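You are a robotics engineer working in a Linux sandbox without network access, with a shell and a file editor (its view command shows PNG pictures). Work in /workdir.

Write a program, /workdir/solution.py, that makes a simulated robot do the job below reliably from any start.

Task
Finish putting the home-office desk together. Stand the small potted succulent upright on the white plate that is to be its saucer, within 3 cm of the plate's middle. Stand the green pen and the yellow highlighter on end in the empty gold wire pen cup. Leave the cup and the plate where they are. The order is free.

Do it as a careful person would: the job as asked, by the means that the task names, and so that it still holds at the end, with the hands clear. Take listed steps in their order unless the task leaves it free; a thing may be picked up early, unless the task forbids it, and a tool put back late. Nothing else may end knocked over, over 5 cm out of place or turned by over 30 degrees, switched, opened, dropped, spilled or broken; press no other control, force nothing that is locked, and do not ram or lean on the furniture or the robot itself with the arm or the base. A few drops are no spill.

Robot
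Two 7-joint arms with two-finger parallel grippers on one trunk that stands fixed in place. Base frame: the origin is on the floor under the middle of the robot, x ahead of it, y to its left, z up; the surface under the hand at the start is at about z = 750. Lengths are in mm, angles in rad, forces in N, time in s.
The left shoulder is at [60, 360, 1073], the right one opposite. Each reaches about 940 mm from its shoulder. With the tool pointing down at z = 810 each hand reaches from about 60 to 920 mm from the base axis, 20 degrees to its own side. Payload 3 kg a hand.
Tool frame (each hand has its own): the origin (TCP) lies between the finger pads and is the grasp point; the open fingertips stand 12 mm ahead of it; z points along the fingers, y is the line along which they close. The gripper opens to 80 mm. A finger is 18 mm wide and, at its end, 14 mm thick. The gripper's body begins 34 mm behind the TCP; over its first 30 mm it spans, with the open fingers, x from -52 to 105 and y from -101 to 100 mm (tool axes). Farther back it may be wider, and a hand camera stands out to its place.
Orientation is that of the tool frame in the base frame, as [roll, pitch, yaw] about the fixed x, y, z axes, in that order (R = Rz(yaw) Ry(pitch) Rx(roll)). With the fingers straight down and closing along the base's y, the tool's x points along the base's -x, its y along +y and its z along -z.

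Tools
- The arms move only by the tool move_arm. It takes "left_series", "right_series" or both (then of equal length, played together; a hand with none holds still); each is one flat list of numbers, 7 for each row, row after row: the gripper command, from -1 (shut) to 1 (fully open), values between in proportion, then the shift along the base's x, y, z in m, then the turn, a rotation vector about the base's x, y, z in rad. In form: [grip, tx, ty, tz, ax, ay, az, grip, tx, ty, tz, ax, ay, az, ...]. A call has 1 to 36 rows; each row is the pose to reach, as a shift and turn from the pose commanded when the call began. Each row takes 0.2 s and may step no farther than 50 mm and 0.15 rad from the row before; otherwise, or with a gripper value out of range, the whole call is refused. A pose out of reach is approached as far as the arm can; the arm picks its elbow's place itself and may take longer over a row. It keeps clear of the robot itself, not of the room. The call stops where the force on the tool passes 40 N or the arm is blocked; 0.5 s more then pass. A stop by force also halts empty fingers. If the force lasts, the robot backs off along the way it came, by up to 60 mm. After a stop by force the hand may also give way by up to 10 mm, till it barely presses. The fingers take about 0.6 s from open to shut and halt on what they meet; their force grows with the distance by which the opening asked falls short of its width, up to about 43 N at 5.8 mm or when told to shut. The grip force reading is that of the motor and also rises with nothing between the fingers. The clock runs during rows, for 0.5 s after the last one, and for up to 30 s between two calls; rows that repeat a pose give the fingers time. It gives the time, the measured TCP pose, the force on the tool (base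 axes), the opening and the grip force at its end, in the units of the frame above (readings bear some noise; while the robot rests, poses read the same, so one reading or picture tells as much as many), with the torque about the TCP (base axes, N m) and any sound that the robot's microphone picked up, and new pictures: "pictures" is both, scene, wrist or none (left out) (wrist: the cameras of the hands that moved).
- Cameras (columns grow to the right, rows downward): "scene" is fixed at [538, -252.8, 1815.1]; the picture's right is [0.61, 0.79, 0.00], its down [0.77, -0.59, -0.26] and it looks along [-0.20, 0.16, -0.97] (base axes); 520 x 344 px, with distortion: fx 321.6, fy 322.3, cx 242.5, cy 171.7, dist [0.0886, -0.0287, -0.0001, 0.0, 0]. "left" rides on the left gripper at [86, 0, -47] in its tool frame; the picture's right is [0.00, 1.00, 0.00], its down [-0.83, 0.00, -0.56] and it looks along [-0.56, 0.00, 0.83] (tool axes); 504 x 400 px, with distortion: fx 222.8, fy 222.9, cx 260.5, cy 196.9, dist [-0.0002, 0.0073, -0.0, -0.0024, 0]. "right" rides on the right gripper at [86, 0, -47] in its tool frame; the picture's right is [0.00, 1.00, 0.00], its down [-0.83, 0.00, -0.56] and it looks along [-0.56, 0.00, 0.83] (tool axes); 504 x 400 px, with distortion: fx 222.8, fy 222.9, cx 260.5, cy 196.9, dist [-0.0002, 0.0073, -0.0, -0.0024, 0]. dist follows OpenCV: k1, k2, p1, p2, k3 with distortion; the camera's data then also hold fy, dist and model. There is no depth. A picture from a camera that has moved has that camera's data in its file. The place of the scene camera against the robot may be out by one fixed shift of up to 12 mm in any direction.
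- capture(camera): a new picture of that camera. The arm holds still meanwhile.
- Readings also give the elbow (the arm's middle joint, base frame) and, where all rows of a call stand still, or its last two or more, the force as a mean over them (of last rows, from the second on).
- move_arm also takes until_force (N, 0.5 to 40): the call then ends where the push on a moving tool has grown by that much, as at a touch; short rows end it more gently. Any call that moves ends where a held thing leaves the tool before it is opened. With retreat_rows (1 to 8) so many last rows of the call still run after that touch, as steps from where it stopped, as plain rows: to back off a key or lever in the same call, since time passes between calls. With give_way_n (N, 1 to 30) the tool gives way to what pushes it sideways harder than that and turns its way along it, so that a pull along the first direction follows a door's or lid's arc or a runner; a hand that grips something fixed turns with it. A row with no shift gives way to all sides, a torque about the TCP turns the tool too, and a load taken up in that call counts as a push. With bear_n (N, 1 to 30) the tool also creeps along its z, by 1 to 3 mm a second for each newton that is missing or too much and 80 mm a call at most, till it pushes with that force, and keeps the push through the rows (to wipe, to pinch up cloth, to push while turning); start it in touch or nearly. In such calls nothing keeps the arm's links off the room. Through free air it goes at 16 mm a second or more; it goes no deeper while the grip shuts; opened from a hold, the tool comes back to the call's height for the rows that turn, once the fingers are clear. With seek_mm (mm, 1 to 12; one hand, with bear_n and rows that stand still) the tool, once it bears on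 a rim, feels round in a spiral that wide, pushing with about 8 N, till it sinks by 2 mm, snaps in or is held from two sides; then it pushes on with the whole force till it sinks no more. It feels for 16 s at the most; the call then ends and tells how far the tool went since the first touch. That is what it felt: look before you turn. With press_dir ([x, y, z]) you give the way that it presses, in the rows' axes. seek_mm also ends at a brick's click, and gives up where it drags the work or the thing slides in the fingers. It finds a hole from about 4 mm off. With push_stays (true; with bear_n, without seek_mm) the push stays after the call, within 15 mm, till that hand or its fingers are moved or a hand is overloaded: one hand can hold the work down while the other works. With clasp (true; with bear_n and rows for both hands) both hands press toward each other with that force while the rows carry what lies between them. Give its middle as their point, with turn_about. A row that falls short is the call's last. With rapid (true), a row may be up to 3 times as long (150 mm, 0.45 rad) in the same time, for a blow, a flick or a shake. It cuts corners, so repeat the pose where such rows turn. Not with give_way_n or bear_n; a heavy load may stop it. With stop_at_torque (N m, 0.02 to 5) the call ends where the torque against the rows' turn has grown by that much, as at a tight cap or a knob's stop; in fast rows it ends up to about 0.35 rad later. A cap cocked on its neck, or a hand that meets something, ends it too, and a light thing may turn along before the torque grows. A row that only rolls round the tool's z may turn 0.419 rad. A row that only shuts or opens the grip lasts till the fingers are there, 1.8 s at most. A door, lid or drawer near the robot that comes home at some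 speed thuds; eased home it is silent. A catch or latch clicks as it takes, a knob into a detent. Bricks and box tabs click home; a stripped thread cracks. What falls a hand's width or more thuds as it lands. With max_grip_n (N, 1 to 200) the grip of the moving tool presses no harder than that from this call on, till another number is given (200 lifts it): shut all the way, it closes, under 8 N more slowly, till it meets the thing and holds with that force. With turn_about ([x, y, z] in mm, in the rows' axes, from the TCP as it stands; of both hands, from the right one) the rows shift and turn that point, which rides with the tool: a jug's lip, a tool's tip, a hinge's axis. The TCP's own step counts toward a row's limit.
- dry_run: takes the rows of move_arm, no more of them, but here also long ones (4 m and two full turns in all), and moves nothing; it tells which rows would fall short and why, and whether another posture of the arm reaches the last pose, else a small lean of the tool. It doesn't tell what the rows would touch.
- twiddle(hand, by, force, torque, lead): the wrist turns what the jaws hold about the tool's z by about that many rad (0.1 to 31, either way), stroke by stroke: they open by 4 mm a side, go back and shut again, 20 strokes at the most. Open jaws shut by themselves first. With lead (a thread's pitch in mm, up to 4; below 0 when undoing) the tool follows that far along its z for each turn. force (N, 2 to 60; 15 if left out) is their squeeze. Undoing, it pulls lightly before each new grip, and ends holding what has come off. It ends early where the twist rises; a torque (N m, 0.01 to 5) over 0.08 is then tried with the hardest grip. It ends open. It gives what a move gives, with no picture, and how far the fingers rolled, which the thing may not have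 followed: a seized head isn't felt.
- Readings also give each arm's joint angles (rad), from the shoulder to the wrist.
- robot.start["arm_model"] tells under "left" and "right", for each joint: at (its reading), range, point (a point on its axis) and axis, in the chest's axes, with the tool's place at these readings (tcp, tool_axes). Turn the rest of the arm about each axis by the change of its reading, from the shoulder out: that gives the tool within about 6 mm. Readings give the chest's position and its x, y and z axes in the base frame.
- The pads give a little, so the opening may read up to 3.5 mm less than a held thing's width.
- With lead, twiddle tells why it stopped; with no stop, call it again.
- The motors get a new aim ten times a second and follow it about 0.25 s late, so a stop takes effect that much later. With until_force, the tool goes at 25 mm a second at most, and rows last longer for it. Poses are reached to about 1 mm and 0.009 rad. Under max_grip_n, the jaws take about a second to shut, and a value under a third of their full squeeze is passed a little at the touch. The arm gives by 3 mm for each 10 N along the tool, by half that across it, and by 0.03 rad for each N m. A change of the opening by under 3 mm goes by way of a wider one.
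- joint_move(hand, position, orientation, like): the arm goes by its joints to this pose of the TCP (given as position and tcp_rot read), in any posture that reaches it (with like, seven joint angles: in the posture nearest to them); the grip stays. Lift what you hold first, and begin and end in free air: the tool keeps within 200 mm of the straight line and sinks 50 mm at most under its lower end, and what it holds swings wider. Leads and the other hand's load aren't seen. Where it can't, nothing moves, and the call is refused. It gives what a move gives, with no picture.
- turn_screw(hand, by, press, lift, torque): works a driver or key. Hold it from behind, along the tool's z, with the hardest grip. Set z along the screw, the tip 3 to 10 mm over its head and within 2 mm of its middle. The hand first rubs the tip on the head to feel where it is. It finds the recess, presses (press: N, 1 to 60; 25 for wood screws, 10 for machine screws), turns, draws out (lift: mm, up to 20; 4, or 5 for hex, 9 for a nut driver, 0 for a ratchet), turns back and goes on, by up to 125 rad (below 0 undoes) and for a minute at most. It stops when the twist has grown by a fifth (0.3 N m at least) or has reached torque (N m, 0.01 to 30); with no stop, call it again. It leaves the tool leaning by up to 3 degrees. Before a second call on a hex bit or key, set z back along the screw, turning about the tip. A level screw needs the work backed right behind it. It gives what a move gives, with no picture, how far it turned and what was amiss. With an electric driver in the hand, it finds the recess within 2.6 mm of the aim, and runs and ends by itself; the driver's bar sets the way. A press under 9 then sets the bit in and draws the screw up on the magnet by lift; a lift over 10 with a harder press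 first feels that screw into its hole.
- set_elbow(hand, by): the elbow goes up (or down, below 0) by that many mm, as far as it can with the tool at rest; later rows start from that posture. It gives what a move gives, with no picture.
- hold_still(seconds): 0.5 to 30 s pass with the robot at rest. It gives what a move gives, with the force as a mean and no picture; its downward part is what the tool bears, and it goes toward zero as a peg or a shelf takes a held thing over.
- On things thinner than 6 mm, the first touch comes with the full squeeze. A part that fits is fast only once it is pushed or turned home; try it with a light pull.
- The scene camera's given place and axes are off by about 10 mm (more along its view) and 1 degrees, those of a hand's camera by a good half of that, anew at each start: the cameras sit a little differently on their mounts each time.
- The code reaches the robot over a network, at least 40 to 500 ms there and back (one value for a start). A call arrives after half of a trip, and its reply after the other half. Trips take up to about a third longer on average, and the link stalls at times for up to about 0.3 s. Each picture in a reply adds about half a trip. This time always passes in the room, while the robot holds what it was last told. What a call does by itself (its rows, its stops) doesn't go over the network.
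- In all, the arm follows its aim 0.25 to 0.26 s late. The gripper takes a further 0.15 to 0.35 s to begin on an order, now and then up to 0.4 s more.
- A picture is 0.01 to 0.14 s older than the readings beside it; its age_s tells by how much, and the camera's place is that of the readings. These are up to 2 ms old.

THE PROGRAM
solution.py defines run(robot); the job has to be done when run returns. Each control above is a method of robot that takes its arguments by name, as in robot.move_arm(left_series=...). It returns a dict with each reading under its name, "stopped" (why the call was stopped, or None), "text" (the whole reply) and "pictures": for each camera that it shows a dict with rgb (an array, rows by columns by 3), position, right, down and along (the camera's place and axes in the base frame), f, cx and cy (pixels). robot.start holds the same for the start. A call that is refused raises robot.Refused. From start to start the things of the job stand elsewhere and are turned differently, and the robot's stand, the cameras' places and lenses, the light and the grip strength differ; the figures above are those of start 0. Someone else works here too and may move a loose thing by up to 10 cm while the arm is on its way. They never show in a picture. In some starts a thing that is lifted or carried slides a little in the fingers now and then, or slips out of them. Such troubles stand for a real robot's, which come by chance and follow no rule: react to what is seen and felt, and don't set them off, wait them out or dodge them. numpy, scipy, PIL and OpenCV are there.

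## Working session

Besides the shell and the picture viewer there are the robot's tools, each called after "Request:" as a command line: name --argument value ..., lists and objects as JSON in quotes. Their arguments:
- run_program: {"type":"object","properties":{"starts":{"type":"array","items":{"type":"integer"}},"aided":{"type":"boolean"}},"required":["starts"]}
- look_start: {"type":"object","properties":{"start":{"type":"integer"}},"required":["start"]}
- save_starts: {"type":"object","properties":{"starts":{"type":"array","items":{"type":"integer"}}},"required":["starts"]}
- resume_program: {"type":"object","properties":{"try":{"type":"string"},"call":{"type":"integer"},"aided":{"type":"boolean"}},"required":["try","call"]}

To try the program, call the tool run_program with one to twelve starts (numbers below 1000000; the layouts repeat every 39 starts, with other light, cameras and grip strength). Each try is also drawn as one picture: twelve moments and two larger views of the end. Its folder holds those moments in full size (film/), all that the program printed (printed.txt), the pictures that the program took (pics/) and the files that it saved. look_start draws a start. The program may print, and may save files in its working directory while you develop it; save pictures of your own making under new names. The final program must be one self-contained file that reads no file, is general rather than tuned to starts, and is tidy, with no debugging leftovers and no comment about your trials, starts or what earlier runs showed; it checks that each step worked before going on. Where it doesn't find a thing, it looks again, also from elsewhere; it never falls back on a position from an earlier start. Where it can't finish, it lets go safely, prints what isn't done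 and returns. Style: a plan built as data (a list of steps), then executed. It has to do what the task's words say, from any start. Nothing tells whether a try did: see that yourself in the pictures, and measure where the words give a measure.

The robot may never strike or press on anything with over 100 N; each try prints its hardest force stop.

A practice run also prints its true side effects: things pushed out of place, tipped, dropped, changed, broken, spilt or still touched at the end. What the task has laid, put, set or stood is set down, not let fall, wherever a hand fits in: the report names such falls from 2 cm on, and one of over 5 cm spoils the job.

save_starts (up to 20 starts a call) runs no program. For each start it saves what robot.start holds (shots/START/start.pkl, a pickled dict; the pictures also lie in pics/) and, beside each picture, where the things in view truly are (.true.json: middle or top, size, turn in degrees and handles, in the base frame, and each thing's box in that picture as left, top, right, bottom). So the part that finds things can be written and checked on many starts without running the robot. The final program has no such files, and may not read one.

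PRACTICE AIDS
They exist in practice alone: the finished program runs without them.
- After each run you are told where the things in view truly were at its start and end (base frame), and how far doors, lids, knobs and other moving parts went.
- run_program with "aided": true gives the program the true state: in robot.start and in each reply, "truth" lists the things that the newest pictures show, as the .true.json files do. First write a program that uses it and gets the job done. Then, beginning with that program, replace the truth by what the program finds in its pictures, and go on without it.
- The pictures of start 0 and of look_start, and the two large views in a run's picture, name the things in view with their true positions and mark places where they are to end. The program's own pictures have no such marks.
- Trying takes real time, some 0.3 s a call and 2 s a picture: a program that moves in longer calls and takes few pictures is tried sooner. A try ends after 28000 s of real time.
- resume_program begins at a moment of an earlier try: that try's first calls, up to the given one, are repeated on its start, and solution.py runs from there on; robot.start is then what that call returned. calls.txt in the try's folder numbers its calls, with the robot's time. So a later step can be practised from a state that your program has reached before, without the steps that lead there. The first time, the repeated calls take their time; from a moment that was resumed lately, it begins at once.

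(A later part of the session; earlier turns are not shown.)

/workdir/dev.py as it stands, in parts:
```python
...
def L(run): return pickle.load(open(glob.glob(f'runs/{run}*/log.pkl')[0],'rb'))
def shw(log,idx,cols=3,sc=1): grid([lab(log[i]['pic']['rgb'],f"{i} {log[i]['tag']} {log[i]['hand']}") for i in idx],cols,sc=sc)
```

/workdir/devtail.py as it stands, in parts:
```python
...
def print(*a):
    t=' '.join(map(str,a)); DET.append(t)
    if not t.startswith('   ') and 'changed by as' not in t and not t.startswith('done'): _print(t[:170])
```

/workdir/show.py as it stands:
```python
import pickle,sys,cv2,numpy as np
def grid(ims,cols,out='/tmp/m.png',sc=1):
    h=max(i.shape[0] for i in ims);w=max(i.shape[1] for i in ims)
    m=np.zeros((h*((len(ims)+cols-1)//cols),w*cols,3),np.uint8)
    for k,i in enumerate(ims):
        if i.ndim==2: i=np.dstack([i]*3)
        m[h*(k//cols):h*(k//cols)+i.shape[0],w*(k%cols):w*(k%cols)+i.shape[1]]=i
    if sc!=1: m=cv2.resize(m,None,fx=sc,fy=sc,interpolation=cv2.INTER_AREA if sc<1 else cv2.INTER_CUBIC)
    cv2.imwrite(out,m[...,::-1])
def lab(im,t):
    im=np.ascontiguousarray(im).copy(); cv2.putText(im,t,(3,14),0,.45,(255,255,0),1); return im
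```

```bash
cd /workdir && cat src/d_arm.py src/e_hand.py
```

```text
# ---------------------------------------------------------------- poses, room and reach
# A pose is [x, y, z, heading, tilt]. At no tilt the fingers point down and the camera's side faces the heading;
# tilt swings the fingers toward the heading. The fingers always close along a level line.

def tool_axes(pose):
    ahead, (cos, sin) = np.append(unit(pose[3]), 0), unit(pose[4])
    x, z = ahead * cos + UP * sin, ahead * sin - UP * cos
    return np.column_stack([x, [ahead[1], -ahead[0], 0], z])


def raised(pose, by):
    return pose + [0, 0, by, 0, 0]


def at_height(pose, z):
    return raised(pose, z - pose[2])


def route(start, goals, step=35.0):
    """Even steps from the start through the goals, with a moment's rest at each."""
    poses = []
    for a, b in itertools.pairwise([start, *goals]):
        count = max(np.linalg.norm((b - a)[:3]) / step, np.linalg.norm((b - a)[3:]) / min(0.12, step / 100))
        poses += [*np.linspace(a, b, int(count) + 2)[1:], b]
    return poses


def headings_like(heading):
    """The turns of the wrist that give this heading."""
    middle = np.pi + wrap(heading - np.pi)
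    return [h for h in middle + 2 * np.pi * np.arange(-1, 2) if abs(h - np.pi) < 4.2]


def finger_points(width):
    return np.array([(x, side * (width / 2 + y), z) for x in (-9, 9) for side in (1, -1)
                     for z in np.linspace(12, -30, 7) for y in (0, 14 + max(0, -0.6 * z))])


def swept(poses, points):
    """Where points of the tool come to lie at each of the poses."""
    return np.array([points @ tool_axes(pose).T + pose[:3] for pose in poses])


def tube(xy, inner, outer, height):
    """An upright ring or post, as a function that gives the distance of points from it."""
    def distance(points):
        out = np.linalg.norm(points[..., :2] - xy, axis=-1)
        return np.hypot(np.maximum(np.maximum(inner - out, out - outer), 0),
                        np.maximum(points[..., 2] - DESK - height, 0))
    return distance


def rod(a, b, radius):
    def distance(points):
        share = np.clip((points - a) @ (b - a) / ((b - a) @ (b - a)), 0, 1)
        return np.linalg.norm(points - a - share[..., None] * (b - a), axis=-1) - radius
    return distance


def crowding(points, obstacles, padding=0.0):
    """A cost that grows as the points near any obstacle, and is endless where they touch one."""
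    gaps = np.array([(distance(points) - padding).min() for distance in obstacles])
    return np.inf if gaps.min() < 3 else np.sum(np.maximum(20 / gaps - 1, 0))


class Arm:
    """The arm's kinematics, to tell beforehand how it will follow a route."""

    def __init__(self, start, side):
        model = start["arm_model"][side]
        chest, origin = np.array(start["chest axes"], float), np.array(start["chest position"], float)
        self.home = np.array(model["at"], float)
        self.low, self.high = np.array(model["range"], float).T
        self.pivots = np.array(model["point"]) @ chest + origin
        self.spins = np.array(model["axis"]) @ chest
        self.place = np.array(model["tcp"]) @ chest + origin
        self.axes = (np.array(model["tool_axes"]) @ chest).T

    def forward(self, joints):
        """The tool's place and axes, and each joint's pivot and axis."""
        turns = Rotation.from_rotvec(self.spins * (joints - self.home)[:, None]).as_matrix()
        rotation, shift, pivots, spins = np.eye(3), np.zeros(3), np.empty((7, 3)), np.empty((7, 3))
        for i in range(7):
            pivots[i], spins[i] = rotation @ self.pivots[i] + shift, rotation @ self.spins[i]
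            rotation = rotation @ turns[i]
            shift = pivots[i] - rotation @ self.pivots[i]
        return rotation @ self.place + shift, rotation @ self.axes, pivots, spins

    def follow(self, joints, poses):
        """The joint angles and pivots along the poses, by least joint motion; None where it would fall short."""
        track, places = [], []
        for pose in poses:
            goal = tool_axes(pose)
            for _ in range(6):
                place, axes, pivots, spins = self.forward(joints)
                turn = goal @ axes.T
                miss = np.append((pose[:3] - place) / 1000, (turn - turn.T)[[2, 0, 1], [1, 2, 0]] / 2)
                if abs(miss).max() < 0.002:
                    break
                jacobian = np.vstack([np.cross(spins, place - pivots).T / 1000, spins.T])
                change = jacobian.T @ np.linalg.solve(jacobian @ jacobian.T + 1e-4 * np.eye(6), miss)
                joints = np.clip(joints + change, self.low, self.high)
            else:
                return None
            track.append(joints)
            places.append(pivots)
        return np.array(track), np.array(places)

    def strain(self, track):
        """A cost for long joint travel, for joints near their stops and for a stretched elbow."""
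        margins = np.minimum(track - self.low, self.high - track).min(axis=0)
        travel = abs(np.diff(track, axis=0))
        return (0.08 * travel.sum() + np.sum(np.maximum(0.45 - margins, 0) ** 2) * 40
                + 20 * max(travel.max() - 0.25, 0) + 6 * max(0.9 - abs(track[:, 3]).min(), 0))


# ---------------------------------------------------------------- the hands and the desk

class Trouble(Exception):
    """A step did not go as planned; it may be tried again."""


class Hand:
    def __init__(self, robot, side):
        self.robot, self.side, self.arm = robot, side, Arm(robot.start, side)
        self.reading = dict(robot.start)
        self.camera_error = np.zeros(4)
        self.heading = np.pi
        self.opening = OPEN
        self.picked_at = None
        self.held = None

    def read(self, name):
        return np.array(self.reading[f"{self.side}_{name}"], float)

    @property
    def frame(self):
        """The tool's place, its axes and the opening."""
        return self.read("position"), Rotation.from_euler("xyz", self.read("tcp_rot")).as_matrix(), self.read("width")

    @property
    def pose(self):
        place, axes, _ = self.frame
        heading = self.heading + wrap(np.arctan2(axes[0, 1], -axes[1, 1]) - self.heading)
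        return np.append(place, [heading, np.arctan2(axes[:2, 2] @ unit(heading), -axes[2, 2])])

    def own(self, pose):
        """A pose given for the left hand, mirrored for the right."""
        x, y, z, heading, tilt = pose
        return np.array(pose if self.side == "left" else (x, -y, z, 2 * np.pi - heading, tilt), float)

    def play(self, poses, **options):
        """Runs through the poses; gives the reason of a stop, or None."""
        for first in range(0, len(poses), 36):
            place, axes, _ = self.frame
            part = poses[first:first + 36]
            rows = [[self.opening / 40 - 1, *(pose[:3] - place) / 1000,
                     *Rotation.from_matrix(tool_axes(pose) @ axes.T).as_rotvec()] for pose in part]
            self.reading.update(self.robot.move_arm(**{f"{self.side}_series": np.ravel(rows).tolist()},
                                                    pictures="none", **options))
            self.heading = min(part, key=lambda pose: np.linalg.norm(
                np.append(pose[:3] - self.pose[:3], 100 * wrap(pose[3] - self.pose[3]))))[3]
            if self.reading["stopped"]:
                return self.reading["stopped"]
            if np.any(abs(self.pose - part[-1]) > [9, 9, 9, 0.08, 0.08]):
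                return "the arm fell short"
        return None

    def move(self, *goals, step=35.0, **options):
        stopped = self.play(route(self.pose, goals, step) + [goals[-1]], **options)
        if stopped:
            raise Trouble(f"{self.side} hand: {stopped}")

    def feel(self, goal, force, step=3.0):
        """Moves slowly until the goal is reached or something is touched; tells whether it was."""
        return self.play(route(self.pose, [goal], step), until_force=force) is not None

    def grip(self, opening, **options):
        self.opening = opening
        self.play([self.pose] * 6, **options)

    def picture(self):
        return self.robot.capture(camera=self.side)["pictures"][self.side]

    def view(self, picture, frame):
        view = View(picture, self.camera_error)
        view.hide_hand(*frame)
        return view

    def look(self):
        return self.view(self.picture(), self.frame)

    def withdraw(self, *goals):
        """Rises clear of everything on the desk, then goes through these poses of its own side."""
        self.move(at_height(self.pose, max(self.pose[2], TRAVEL)), *[self.own(goal) for goal in goals])

    def park(self):
        if np.linalg.norm(self.pose - self.own(PARK)) > 10:
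            self.withdraw(PARK)

    def take(self, thing, force):
        """Shuts the fingers on the thing, and notes where it came from."""
        self.picked_at, self.held = self.pose, thing
        self.grip(0, max_grip_n=force)
        self.check_hold()

    def holds(self):
        return self.held is not None and self.held.widths[0] < self.read("width") < self.held.widths[1]

    def check_hold(self):
        if not self.holds():
            raise Trouble(f"the {self.held.name} is not in the fingers")

    def release(self, opening):
        self.held = None
        self.grip(opening)
        self.play(route(self.pose, [raised(self.pose, 50)], 8))

    def let_go(self):
        """Puts what it holds back where it was picked up, and opens."""
        if self.holds():
            high = max(self.pose[2], self.picked_at[2] + 30)
            if high > self.picked_at[2] + 60:
                high = max(high, TRAVEL)
            way_back = [at_height(self.pose, high), at_height(self.picked_at, high), raised(self.picked_at, 30)]
            if not self.play(route(self.pose, way_back, 20)):
                self.feel(self.picked_at, 2.5)
        if self.held:
            self.release(min(self.held.widths[1] + 12, OPEN))


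class Workplace:
    """The two hands, and what their cameras have shown: the places of lying and of standing things."""

    def __init__(self, robot):
        self.robot = robot
        self.hands = [Hand(robot, side) for side in ("left", "right")]
        self.places = {}
        self.in_cup = {}

    def calibrate(self):
        for hand in self.hands:
            shots = [(self.robot.start["pictures"][hand.side], *hand.frame)]
            for pose in VIEWPOINTS[1::-1] + VIEWPOINTS[2:]:
                hand.withdraw(pose)
                shots.append((hand.picture(), *hand.frame))
                if len(shots) >= 3:
                    hand.camera_error, fit = camera_error(shots)
                    if fit > 0.55:
                        break
            hand.park()

    def survey(self):
        """Looks over the desk anew, from more and more sides until all the things are found."""
        found, self.in_cup = {}, {}
        for pose in VIEWPOINTS:
            for hand in self.hands:
                hand.opening = OPEN
                hand.withdraw(pose)
                view = hand.look()
                hand.park()
                for thing in THINGS:
                    seen = None if thing in self.in_cup else spot(view, thing)
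                    if seen and seen[1] > found.get(thing, (None, 0))[1]:
                        found[thing] = seen
            self.places = {thing: place for thing, (place, _) in found.items()}
            if CUP in self.places and not all(map(self.knows, STICKS)):
                self.look_into_cup()
            if all(map(self.knows, THINGS)):
                return

    def knows(self, thing):
        return thing in self.places or thing in self.in_cup

    def look_into_cup(self):
        """Finds the sticks that stand in the cup, from two sides; their ends are kept relative to its middle."""
        hand, views = self.hands[0], []
        for side in (85, -85):
            hand.move(np.array([*self.places[CUP] + [30, side], TRAVEL, np.pi, 0.1]))
            views.append(hand.look())
        hand.park()
        cup = self.places[CUP] = np.mean([CUP.fit(view, self.places[CUP])[0] for view in views], axis=0)
        for stick in STICKS:
            if stick not in self.places:
                ends, fit = standing(views, stick, cup)
                print('   standing', stick.name, ends[0], np.mean(ends, 0), round(fit, 2))
                if fit > 0.33:
                    self.in_cup[stick] = ends - np.append(cup, 0)

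    def refind(self, hand, thing, hidden=None):
        """Looks for the thing from where the hand is; gives how far it lies from where it was last seen."""
        view, last = hand.look(), self.places[thing]
        if hidden is not None:
            view.hide(hidden)
        place, score = thing.fit(view, last)
        if score < thing.sure:
            place, score = spot(view, thing) or (place, score)
        print('   score', round(score, 2))
        if score < 0.7 * thing.sure:
            return np.inf
        self.places[thing] = place
        return np.linalg.norm(thing.outline(place) - thing.outline(last), axis=1).max()

    def obstacles(self, hand, but):
        found = [rod(*ends + np.append(self.places[CUP], 0), stick.radius) for stick, ends in self.in_cup.items()]
        for thing, place in self.places.items():
            if thing in but:
                continue
            if isinstance(thing, Stick):
                found.append(rod(*thing.outline(place)[[0, -1]], thing.radius))
            else:
                found.append(tube(place, CUP_INSIDE if thing is CUP else 0, thing.radius, thing.height))
        for other in self.hands:
            found.append(tube(other.arm.pivots[0, :2], 0, 100, 400))
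            if other is not hand:
                place, _, pivots, _ = other.arm.forward(other.read("joint angles"))
                found += [rod(pivots[3], pivots[4], 90), rod(pivots[4], place, 120)]
        return found

    def room(self, poses, width, obstacles, load=None):
        """The cost of taking a hand and its load through the poses. The desk behind the cup counts as crowded."""
        body = swept(poses, HAND_BODY)
        cost = crowding(body, obstacles + [lambda points: points[..., 2] - DESK])
        rest = swept(poses, finger_points(width) if load is None else np.vstack([finger_points(width), load]))
        cost += crowding(rest, obstacles)
        if CUP in self.places:
            x, _, z = np.hstack([body, rest]).reshape(-1, 3).T
            behind = x - self.places[CUP][0]
            cost += max(np.minimum(behind - 70, DESK + 105 - z).max(), 0, behind.max() - 180) / 10
        return cost

    def rehearse(self, hand, joints, poses, width, obstacles, load=None):
        """The cost of a route for the whole arm, and the joint angles at its end."""
        cost = self.room(poses, width, obstacles, load)
        followed = hand.arm.follow(joints, poses) if cost < np.inf else None
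        if followed is None:
            return np.inf, None
        track, pivots = followed
        links = np.hstack([np.linspace(pivots[:, 3], pivots[:, 4], 5, axis=1), swept(poses, WRIST)])
        cost += crowding(links, obstacles + [lambda points: points[..., 2] - DESK], 65)
        return cost + hand.arm.strain(track), track[-1]


def cheapest(options, what):
    """The best of the options, each of which begins with its cost."""
    best = min(options, key=lambda option: option[0], default=(np.inf,))
    if best[0] == np.inf:
        raise Trouble(f"no clear way to {what}")
    return best[1:]
```

```bash
cd /workdir && cat src/f_steps.py src/g_plan.py; cat devtail.py dev.py build.py
```

```text
# ---------------------------------------------------------------- the succulent

PLANT_GRIP = 90.0
POT_LIFT = 33.0
PLATE_FLOOR = 6.0
POT = np.array([(*42 * unit(a), z) for a in np.linspace(0, 2 * np.pi, 24) for z in (-PLANT_GRIP, 10)])


def off_centre(work):
    return np.linalg.norm(work.places[SUCCULENT] - work.places[PLATE])


def plant_grasp(work, heading, tilt):
    """The pose that holds the rosette at its base; the pot itself is as wide as the fingers open."""
    base = PLATE_FLOOR if off_centre(work) < PLATE.radius + SUCCULENT.radius else 0
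    return np.append(lift(work.places[SUCCULENT], base + PLANT_GRIP + 8 * tilt), [heading, tilt])


def plant_view(grasp):
    """The pose from which the camera looks down on the succulent."""
    return np.append(grasp[:3] + np.append(-30 * unit(grasp[3]), 120), [grasp[3], 0])


def carry_options(work, hand, joints, start):
    """Low routes from the start to over the plate: straight, or round what stands between."""
    end = np.append(work.places[PLATE], start[2:])
    aside = np.append(np.cross((end - start)[:3], UP), [0, 0])
    obstacles = work.obstacles(hand, but=(SUCCULENT, PLATE))
    pot = POT @ tool_axes(start)
    for bend in (0, 0.2, -0.2, 0.4, -0.4):
        goals = [(start + end) / 2 + bend * aside, end] if bend else [end]
        yield work.rehearse(hand, joints, route(start, goals), OPEN, obstacles, pot)[0] + 4 * abs(bend), goals


def plant_options(work):
    for hand, turn, tilt in itertools.product(work.hands, np.radians(np.arange(-90, 91, 30)), (0, 0.25)):
        grasp = plant_grasp(work, np.pi + turn, tilt)
        over = plant_view(grasp)
        poses = route(hand.pose, [at_height(hand.pose, TRAVEL), at_height(over, TRAVEL), over, raised(grasp, 55), grasp])
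        obstacles = work.obstacles(hand, but=(SUCCULENT,))
        cost, joints = work.rehearse(hand, hand.read("joint angles"), poses, OPEN, obstacles)
        if cost < np.inf:
            cost += min(option[0] for option in carry_options(work, hand, joints, raised(grasp, POT_LIFT)))
            yield cost + abs(turn) + 8 * tilt, hand, grasp


def pick_plant(work):
    hand, grasp = cheapest(plant_options(work), "reach the succulent")
    hand.opening = OPEN
    hand.move(at_height(hand.pose, TRAVEL), at_height(plant_view(grasp), TRAVEL), plant_view(grasp))
    if work.refind(hand, SUCCULENT) > 20:
        raise Trouble("the succulent is not where it was")
    grasp = plant_grasp(work, *grasp[3:])
    hand.move(raised(grasp, 55))
    if work.refind(hand, SUCCULENT) > 8:
        raise Trouble("the succulent has been moved")
    grasp = (grasp + plant_grasp(work, *grasp[3:])) / 2
    hand.feel(grasp, 3, step=4)
    if hand.pose[2] > grasp[2] + 6 or work.refind(hand, SUCCULENT) > 10:
        raise Trouble("the fingers did not get round the succulent")
    hand.take(SUCCULENT, 22)
    return hand


def place_plant(work):
    hand = pick_plant(work)
    start = at_height(hand.pose, DESK + PLANT_GRIP + POT_LIFT)
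    hand.move(start, step=10)
    for _ in range(4):
        hand.check_hold()
        goals, = cheapest(carry_options(work, hand, hand.read("joint angles"), at_height(hand.pose, start[2])),
                          "carry the succulent to the plate")
        hand.move(*goals, step=16)
        shift = work.refind(hand, PLATE, hidden=hand.pose[:3] + POT)
        if shift == np.inf:
            break
        if shift < 8:
            hand.feel(np.append(lift(work.places[PLATE], PLANT_GRIP - 2), start[3:]), 2, step=2)
            hand.release(OPEN)
            return
    raise Trouble("the plate is not where it was")


def plant_placed(work):
    return off_centre(work) < 18


# ---------------------------------------------------------------- the pens

LEAN = 0.07
ENTRY = 150.0
RELEASE = 12.0


def stick_grasp(stick, place, grip, near_heading, tilt):
    """The pose that holds a lying stick near one end, with the camera over the other end."""
    heading = near_heading + wrap(place[2] + (np.pi if grip > 0 else 0) - near_heading)
    height = 12 * np.cos(tilt) + 9 * abs(np.sin(tilt)) + 1.0
    return np.append(lift(place[:2] + grip * unit(place[2]), height), [heading, tilt])


def ends_in_hand(stick, place, pose):
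    """The ends of a lying stick in the axes of the tool at this pose, once the fingers have centred it."""
    return (stick.outline(place)[[0, -1]] - pose[:3]) @ tool_axes(pose) * [1, 0, 1]


def free_end(ends):
    return max(ends, key=np.linalg.norm)


def standing_pose(ends, xy, heading):
    """The pose that stands a held stick on the cup's floor, leaning a little toward the hand."""
    way = free_end(ends) - ends.mean(axis=0)
    pose = np.array([0, 0, 0, heading, np.arctan2(way[2], way[0]) - np.pi / 2 - LEAN])
    pose[:3] = lift(xy, CUP_FLOOR) - tool_axes(pose) @ free_end(ends)
    return pose


def cup_view(work, heading):
    """The pose from which the camera looks down into the cup."""
    return np.array([*work.places[CUP], TRAVEL, heading, -0.15])


def standing_options(work, hand, joints, start, stick, ends):
    """Ways from the start into the cup: from each side, the best spot on or just over its floor."""
    obstacles = work.obstacles(hand, but=(stick,))
    axis = np.linspace(*ends, 14)
    width = 2 * stick.radius + RELEASE
    for heading in np.radians(np.arange(60, 271, 30)):
        spots = []
        for offset in patch(18, 6).reshape(-1, 2):
            xy = work.places[CUP] + offset[0] * unit(heading) + offset[1] * unit(heading + np.pi / 2)
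            pose = standing_pose(ends, xy, heading)
            descent = swept([raised(pose, z) for z in (0, 20, 45)], axis)
            spots.append((crowding(descent, obstacles, stick.radius) + np.linalg.norm(offset) / 12, pose))
        spots = [(cost + gap / 2 + work.room([raised(pose, gap)], width, obstacles), raised(pose, gap))
                 for cost, pose in sorted(spots, key=lambda option: option[0])[:8] for gap in (0, 4, 8, 14)]
        cost, pose = min(spots, key=lambda option: option[0])
        if cost < np.inf:
            poses = route(start, [cup_view(work, heading), raised(pose, ENTRY), pose])
            yield cost + work.rehearse(hand, joints, poses, width, obstacles)[0], pose


def stick_options(work, stick):
    place = work.places[stick]
    for hand, grip in itertools.product(work.hands, stick.grips):
        obstacles = work.obstacles(hand, but=(stick,))
        for heading in headings_like(stick_grasp(stick, place, grip, np.pi, 0)[3]):
            for tilt in stick.tilt + np.array([0, 0.15, 0.3]):
                grasp = stick_grasp(stick, place, grip, heading, tilt)
                high = at_height(grasp, TRAVEL)
                poses = route(hand.pose, [at_height(hand.pose, TRAVEL), high, grasp, high])
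                cost, joints = work.rehearse(hand, hand.read("joint angles"), poses, 2 * stick.radius + 26, obstacles)
                if cost < np.inf:
                    yield cost + 6 * (tilt - stick.tilt), hand, joints, grip, grasp


def plan_stick(work, stick):
    options = []
    for cost, hand, joints, grip, grasp in sorted(stick_options(work, stick), key=lambda option: option[0]):
        if len(options) < 3 or min(option[0] for option in options) == np.inf:
            ends = ends_in_hand(stick, work.places[stick], grasp)
            onward = standing_options(work, hand, joints, at_height(grasp, TRAVEL), stick, ends)
            options.append((cost + min((option[0] for option in onward), default=np.inf), hand, grip, *grasp[3:]))
    return cheapest(options, f"take the {stick.name} to the cup")


def pick_stick(work, stick):
    hand, grip, heading, tilt = plan_stick(work, stick)

    def grasp():
        return stick_grasp(stick, work.places[stick], grip, heading, tilt)

    hand.opening = 2 * stick.radius + 26
    hand.move(at_height(hand.pose, TRAVEL), at_height(grasp(), TRAVEL), raised(grasp(), 130))
    for height in (70, 22):
        if work.refind(hand, stick) > 20:
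            raise Trouble(f"the {stick.name} is not where it was")
        hand.move(raised(grasp(), height), step=15)
    if work.refind(hand, stick) > 10:
        raise Trouble(f"the {stick.name} has been moved")
    hand.feel(grasp(), 4)
    if hand.pose[2] > grasp()[2] + 2.5 or work.refind(hand, stick) > 10:
        raise Trouble(f"the fingers did not get round the {stick.name}")
    hand.take(stick, 30)
    return hand, ends_in_hand(stick, work.places[stick], hand.pose)


def measure_hold(hand, ends):
    hand.check_hold()
    measured, fit = held(hand.look(), hand.held, hand.frame, ends)
    return measured


def stand_stick(work, stick):
    hand, ends = pick_stick(work, stick)
    measure_hold(hand, ends)
    hand.move(raised(hand.pose, 40), step=12)
    measure_hold(hand, ends)
    for _ in range(4):
        hand.move(at_height(hand.pose, TRAVEL))
        pose, = cheapest(standing_options(work, hand, hand.read("joint angles"), hand.pose, stick, ends), "reach the cup")
        hand.move(cup_view(work, pose[3]))
        cup = work.places[CUP]
        shift = work.refind(hand, CUP)
        if shift == np.inf:
            break
        if shift > 15:
            continue
        pose[:2] += work.places[CUP] - cup
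        hand.move(raised(pose, ENTRY))
        measure_hold(hand, ends)
        hand.feel(pose, 2, step=4)
        hand.check_hold()
        foot = swept([hand.pose], free_end(ends))[0]
        if foot[2] < DESK + CUP_FLOOR + 17 and work.refind(hand, CUP) < 12:
            hand.release(2 * stick.radius + RELEASE)
            return
    raise Trouble(f"the {stick.name} did not go into the cup")


# ---------------------------------------------------------------- the plan

@dataclass
class Step:
    goal: str
    needs: tuple
    do: object
    done: object


PLAN = [
    Step("stand the succulent on the plate", (SUCCULENT, PLATE), place_plant, plant_placed),
    Step("stand the highlighter in the cup", (HIGHLIGHTER, CUP),
         lambda work: stand_stick(work, HIGHLIGHTER), lambda work: HIGHLIGHTER in work.in_cup),
    Step("stand the pen in the cup", (PEN, CUP),
         lambda work: stand_stick(work, PEN), lambda work: PEN in work.in_cup),
]


def carry_out(work, step):
    for _ in range(8):
        missing = [thing.name for thing in step.needs if not work.knows(thing)]
        if missing:
            print(f"{step.goal}: could not find the {' and the '.join(missing)}")
            return False
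        if step.done(work):
            return True
        try:
            step.do(work)
        except (Trouble, work.robot.Refused) as trouble:
            print(f"{step.goal}: {trouble}")
        for hand in work.hands:
            hand.let_go()
            hand.park()
        work.survey()
    return False


def run(robot):
    work = Workplace(robot)
    work.calibrate()
    work.survey()
    for step in PLAN:
        print(f"{'done' if carry_out(work, step) else 'not done'}: {step.goal}")


import pickle, time
VERB=False; DET=[]; LOG=[]; TRUTH={}; T0=time.time()
np.set_printoptions(precision=2,suppress=True,linewidth=200)
_look=Hand.look
def look(self):
    import sys
    r=self.robot.capture(camera=self.side); pic=r['pictures'][self.side]
    for t in r.get('truth',[]):
        if 'centre' in t and 'size' in t: TRUTH[t['name']]=t
    f=sys._getframe(1); tag=f.f_code.co_name
    ends=f.f_locals.get('ends') if tag=='measure_hold' else None
    if tag=='refind': tag='re_'+f.f_back.f_locals['thing'].name.split()[-1]
    LOG.append(dict(tag=tag,ends=ends,held=self.held and self.held.name,hand=self.side,pic=pic,pose=self.frame[:2],p5=self.pose,width=float(self.read('width')),err=self.camera_error,T=dict(TRUTH),time=self.reading['time'],in_cup={k.name:v for k,v in WORK[0].in_cup.items()},places={k.name:v for k,v in WORK[0].places.items()}))
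    return self.view(pic,self.frame)
Hand.look=look
_play=Hand.play
def play(self,poses,**o):
    pred=self.arm.follow(self.read('joint angles'),poses)
    r=_play(self,poses,**o)
    q=self.read('joint angles')
    if VERB or r or pred is None or abs(pred[0][-1]-q).max()>.15: print(f"{self.reading['time']:.0f} {self.side[0]} n={len(poses)}",poses[-1].round(1),'err',(self.pose-poses[-1])[:3].round(1),'w',self.read('width'),'F',self.read('ft_force'),'q',q,'dq',None if pred is None else abs(pred[0][-1]-q).max().round(2),(r or '')[:75])
    return r
Hand.play=play
_ref=Workplace.refind
def refind(self,hand,thing,**k):
    r=_ref(self,hand,thing,**k); DET.append(f'{len(LOG)-1} refind {thing.name} {self.places[thing]} {r:.1f}'); return r
Workplace.refind=refind
WORK=[]
_init=Workplace.__init__
def init(self,robot): _init(self,robot); WORK.append(self)
Workplace.__init__=init
_run=run
def run(robot):
    try: _run(robot)
    finally:
        pickle.dump(LOG,open('log.pkl','wb')); open('det.txt','w').write('\n'.join(DET)); print('real',round(time.time()-T0))
_print=print
def print(*a):
    t=' '.join(map(str,a)); DET.append(t)
    if not t.startswith('   ') and 'changed by as' not in t and not t.startswith('done'): _print(t[:170])
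import glob,time,os
exec(''.join(open(f).read() for f in sorted(glob.glob('/workdir/src/*.py'))))
from show import *
np.set_printoptions(precision=1,suppress=True,linewidth=170)
def load(recal=False):
    S=[]; sh=pickle.load(open('shift.pkl','rb'))
    for f in sorted(glob.glob('runs/006*/data.pkl')):
        d=pickle.load(open(f,'rb')); s=int(f.split('start')[1][:-9]); T={}
        for c in ['scene','left','right']:
            for t in json.load(open(f'shots/{s}/pics/000_{c}.true.json'))['things']:
                if 'centre' in t and 'size' in t: T[t['name']]=t
        if recal:
            for h in ['left','right']: sh[f,h]=camera_error([(e['pic'],*e['pose'],e['width']) for e in d['log'] if e['hand']==h and e['tag'] in('survey','v2','v4')])[0]
        for e in d['log']:
            e['s']=s; e['err']=sh[f,e['hand']]; e['T']=dict(T)
            if e['tag'] in('pot','plate','pen','highlighter','cup','cup_lo'): e['T']=d['truth']
            S.append(e)
    if recal: pickle.dump(sh,open('shift.pkl','wb'))
    return S
import json
def u8(x,lo,hi): return np.clip((x-lo)/(hi-lo)*255,0,255).astype(np.uint8)
def vw(e):
    v=View(e['pic'],e['err']); v.hide_hand(*e['pose'],e['width']); return v
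TH={'potted succulent':SUCCULENT,'side plate':PLATE,'pen cup':CUP,'pen':PEN,'highlighter':HIGHLIGHTER}
def L(run): return pickle.load(open(glob.glob(f'runs/{run}*/log.pkl')[0],'rb'))
def shw(log,idx,cols=3,sc=1): grid([lab(log[i]['pic']['rgb'],f"{i} {log[i]['tag']} {log[i]['hand']}") for i in idx],cols,sc=sc)
import glob,sys
s=''.join(open(f).read() for f in sorted(glob.glob('/workdir/src/*.py')))
if 'dev' in sys.argv: s+=open('/workdir/devtail.py').read()
open('/workdir/solution.py','w').write(s); compile(s,'s','exec')
```

```bash
cd /workdir && ls runs; ls runs/008*; cat show.py; for r in 008_start8 ; do cat runs/$r*/det.txt | cut -c1-200; done
```

```text
003_start8
004_start9
005_start9
006_start0
006_start1
006_start13
006_start15
006_start2
006_start22
006_start3
006_start4
006_start5
006_start6
006_start7
006_start8
007_start7
008_start15
008_start3
008_start7
008_start8
runs/008_start15:
calls.txt
det.txt
film
film.png
log.pkl
pics
printed.txt
solution.py

runs/008_start3:
calls.txt
det.txt
film
film.png
log.pkl
pics
printed.txt
solution.py

runs/008_start7:
calls.txt
det.txt
film
film.png
log.pkl
pics
printed.txt
solution.py

runs/008_start8:
calls.txt
det.txt
film
film.png
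log.pkl
pics
printed.txt
solution.py
import pickle,sys,cv2,numpy as np
def grid(ims,cols,out='/tmp/m.png',sc=1):
    h=max(i.shape[0] for i in ims);w=max(i.shape[1] for i in ims)
    m=np.zeros((h*((len(ims)+cols-1)//cols),w*cols,3),np.uint8)
    for k,i in enumerate(ims):
        if i.ndim==2: i=np.dstack([i]*3)
        m[h*(k//cols):h*(k//cols)+i.shape[0],w*(k%cols):w*(k%cols)+i.shape[1]]=i
    if sc!=1: m=cv2.resize(m,None,fx=sc,fy=sc,interpolation=cv2.INTER_AREA if sc<1 else cv2.INTER_CUBIC)
    cv2.imwrite(out,m[...,::-1])
def lab(im,t):
    im=np.ascontiguousarray(im).copy(); cv2.putText(im,t,(3,14),0,.45,(255,255,0),1); return im
   score 0.74
2 refind succulent [ 434.51 -160.92] 2.4
   score 0.76
3 refind succulent [ 435.44 -159.91] 1.4
   score 0.54
4 refind succulent [ 433.36 -156.12] 4.3
   score 0.64
5 refind plate [ 381.86 -383.13] 2.1
67 r n=19 [ 381.9 -383.1  838.     3.1    0.3] err [0.8 0.  9.1] w 68.8 F [ 0.   0.9 -2.6] q [-0.03 -0.05 -0.04  2.8  -0.02  0.64 -0.05] dq 0.03 stopped in row 16 (right hand): the force on the tool c
done: stand the succulent on the plate
   score 0.94
8 refind yellow highlighter [450.34 266.6    6.09] 1.4
   score 0.95
9 refind yellow highlighter [450.77 267.21   6.09] 0.7
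   score 0.94
10 refind yellow highlighter [450.92 267.26   6.09] 0.2
   score 0.91
11 refind yellow highlighter [450.88 267.86   6.09] 0.7
   held [ 1.08  0.41 -1.42 -0.59] 0.89
   held [ 1.12  0.22 -1.61 -0.69] 0.89
   score 0.36
14 refind pen cup [499.74 160.24] 3.1
   held [ 0.86  0.23 -3.55  0.28] 0.88
   score 0.29
16 refind pen cup [505.5 170.3] 11.6
150 r n=28 [ 400.  -600.  1080.     3.1    0. ] err [ 2.  -0.5 -0.2] w 28.9 F [0.2 0.  0.7] q [-2.56  0.83  2.13  2.41 -0.7   1.33 -0.04] dq None 
   standing yellow highlighter [497.49 161.15 753.  ] [493.25 161.51 813.85] 0.6
done: stand the highlighter in the cup
   score 0.82
21 refind green pen [341.43   4.05   0.91] 6.8
   score 0.83
22 refind green pen [341.44   3.49   0.9 ] 1.6
   score 0.83
23 refind green pen [341.22   3.12   0.9 ] 0.4
   score 0.8
24 refind green pen [341.17   3.19   0.9 ] 0.2
   held [-0.45  0.4  -1.31  0.39] 0.74
   held [-1.    0.94 -3.89  0.36] 0.83
   score 0.31
27 refind pen cup [500.34 163.35] 3.1
   held [-0.9   1.41 -4.01  0.05] 0.82
225 l n=39 [518.3 193.6 874.4   1.6  -1.3] err [ 0.8 -0.4  0.2] w 10.5 F [0.6 0.  0.3] q [ 0.33  0.46 -0.38  2.33  1.54  1.51 -2.76] dq 0.04 stopped in row 3 (left hand): the force on the tool changed
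   score 0.35
29 refind pen cup [499.87 155.01] 8.4
   standing yellow highlighter [494.1  166.88 753.  ] [498.38 159.72 813.43] 0.59
stand the pen in the cup: no clear way to take the green pen to the cup
   standing yellow highlighter [495.05 164.35 753.  ] [498.58 158.76 813.64] 0.63
   standing green pen [517.05 192.1  753.  ] [488.62 164.33 811.84] 0.68
done: stand the pen in the cup
```

```bash
cd /workdir && python -c "
from dev import *
log=L('008_start8')
print([(i,e['tag'],e['hand'][0]) for i,e in enumerate(log)])
shw(log,[14,16,19,20,27,29,32,33,37],3)
for i in [33,37]:
  for k in ['pen','highlighter','pen cup']: print(i,log[i]['T'][k])
"
```

```text
[(0, 'survey', 'l'), (1, 'survey', 'r'), (2, 're_succulent', 'r'), (3, 're_succulent', 'r'), (4, 're_succulent', 'r'), (5, 're_plate', 'r'), (6, 'survey', 'l'), (7, 'survey', 'r'), (8, 're_highlighter', 'r'), (9, 're_highlighter', 'r'), (10, 're_highlighter', 'r'), (11, 're_highlighter', 'r'), (12, 'measure_hold', 'r'), (13, 'measure_hold', 'r'), (14, 're_cup', 'r'), (15, 'measure_hold', 'r'), (16, 're_cup', 'r'), (17, 'survey', 'l'), (18, 'survey', 'r'), (19, 'look_into_cup', 'l'), (20, 'look_into_cup', 'l'), (21, 're_pen', 'l'), (22, 're_pen', 'l'), (23, 're_pen', 'l'), (24, 're_pen', 'l'), (25, 'measure_hold', 'l'), (26, 'measure_hold', 'l'), (27, 're_cup', 'l'), (28, 'measure_hold', 'l'), (29, 're_cup', 'l'), (30, 'survey', 'l'), (31, 'survey', 'r'), (32, 'look_into_cup', 'l'), (33, 'look_into_cup', 'l'), (34, 'survey', 'l'), (35, 'survey', 'r'), (36, 'look_into_cup', 'l'), (37, 'look_into_cup', 'l')]
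33 {'name': 'pen', 'centre': [496.0, 168.0, 808.0], 'size': [142.0, 12.0, 10.0], 'yaw': 46.0, 'tilt': 59, 'foot_top_z': [746.0, 869.0]}
33 {'name': 'highlighter', 'centre': [502.0, 156.0, 815.0], 'size': [122.0, 17.0, 17.0], 'yaw': 122.0, 'tilt': 94, 'foot_top_z': [753.0, 877.0]}
33 {'name': 'pen cup', 'centre': [500.0, 160.0, 801.0], 'size': [86.0, 86.0, 103.0], 'yaw': -90.0, 'tilt': 0, 'foot_top_z': [750.0, 853.0]}
37 {'name': 'pen', 'centre': [496.0, 168.0, 808.0], 'size': [142.0, 12.0, 10.0], 'yaw': 46.0, 'tilt': 59, 'foot_top_z': [746.0, 869.0]}
37 {'name': 'highlighter', 'centre': [502.0, 156.0, 815.0], 'size': [122.0, 17.0, 17.0], 'yaw': 122.0, 'tilt': 94, 'foot_top_z': [753.0, 877.0]}
37 {'name': 'pen cup', 'centre': [500.0, 160.0, 801.0], 'size': [86.0, 86.0, 103.0], 'yaw': -90.0, 'tilt': 0, 'foot_top_z': [750.0, 853.0]}
```

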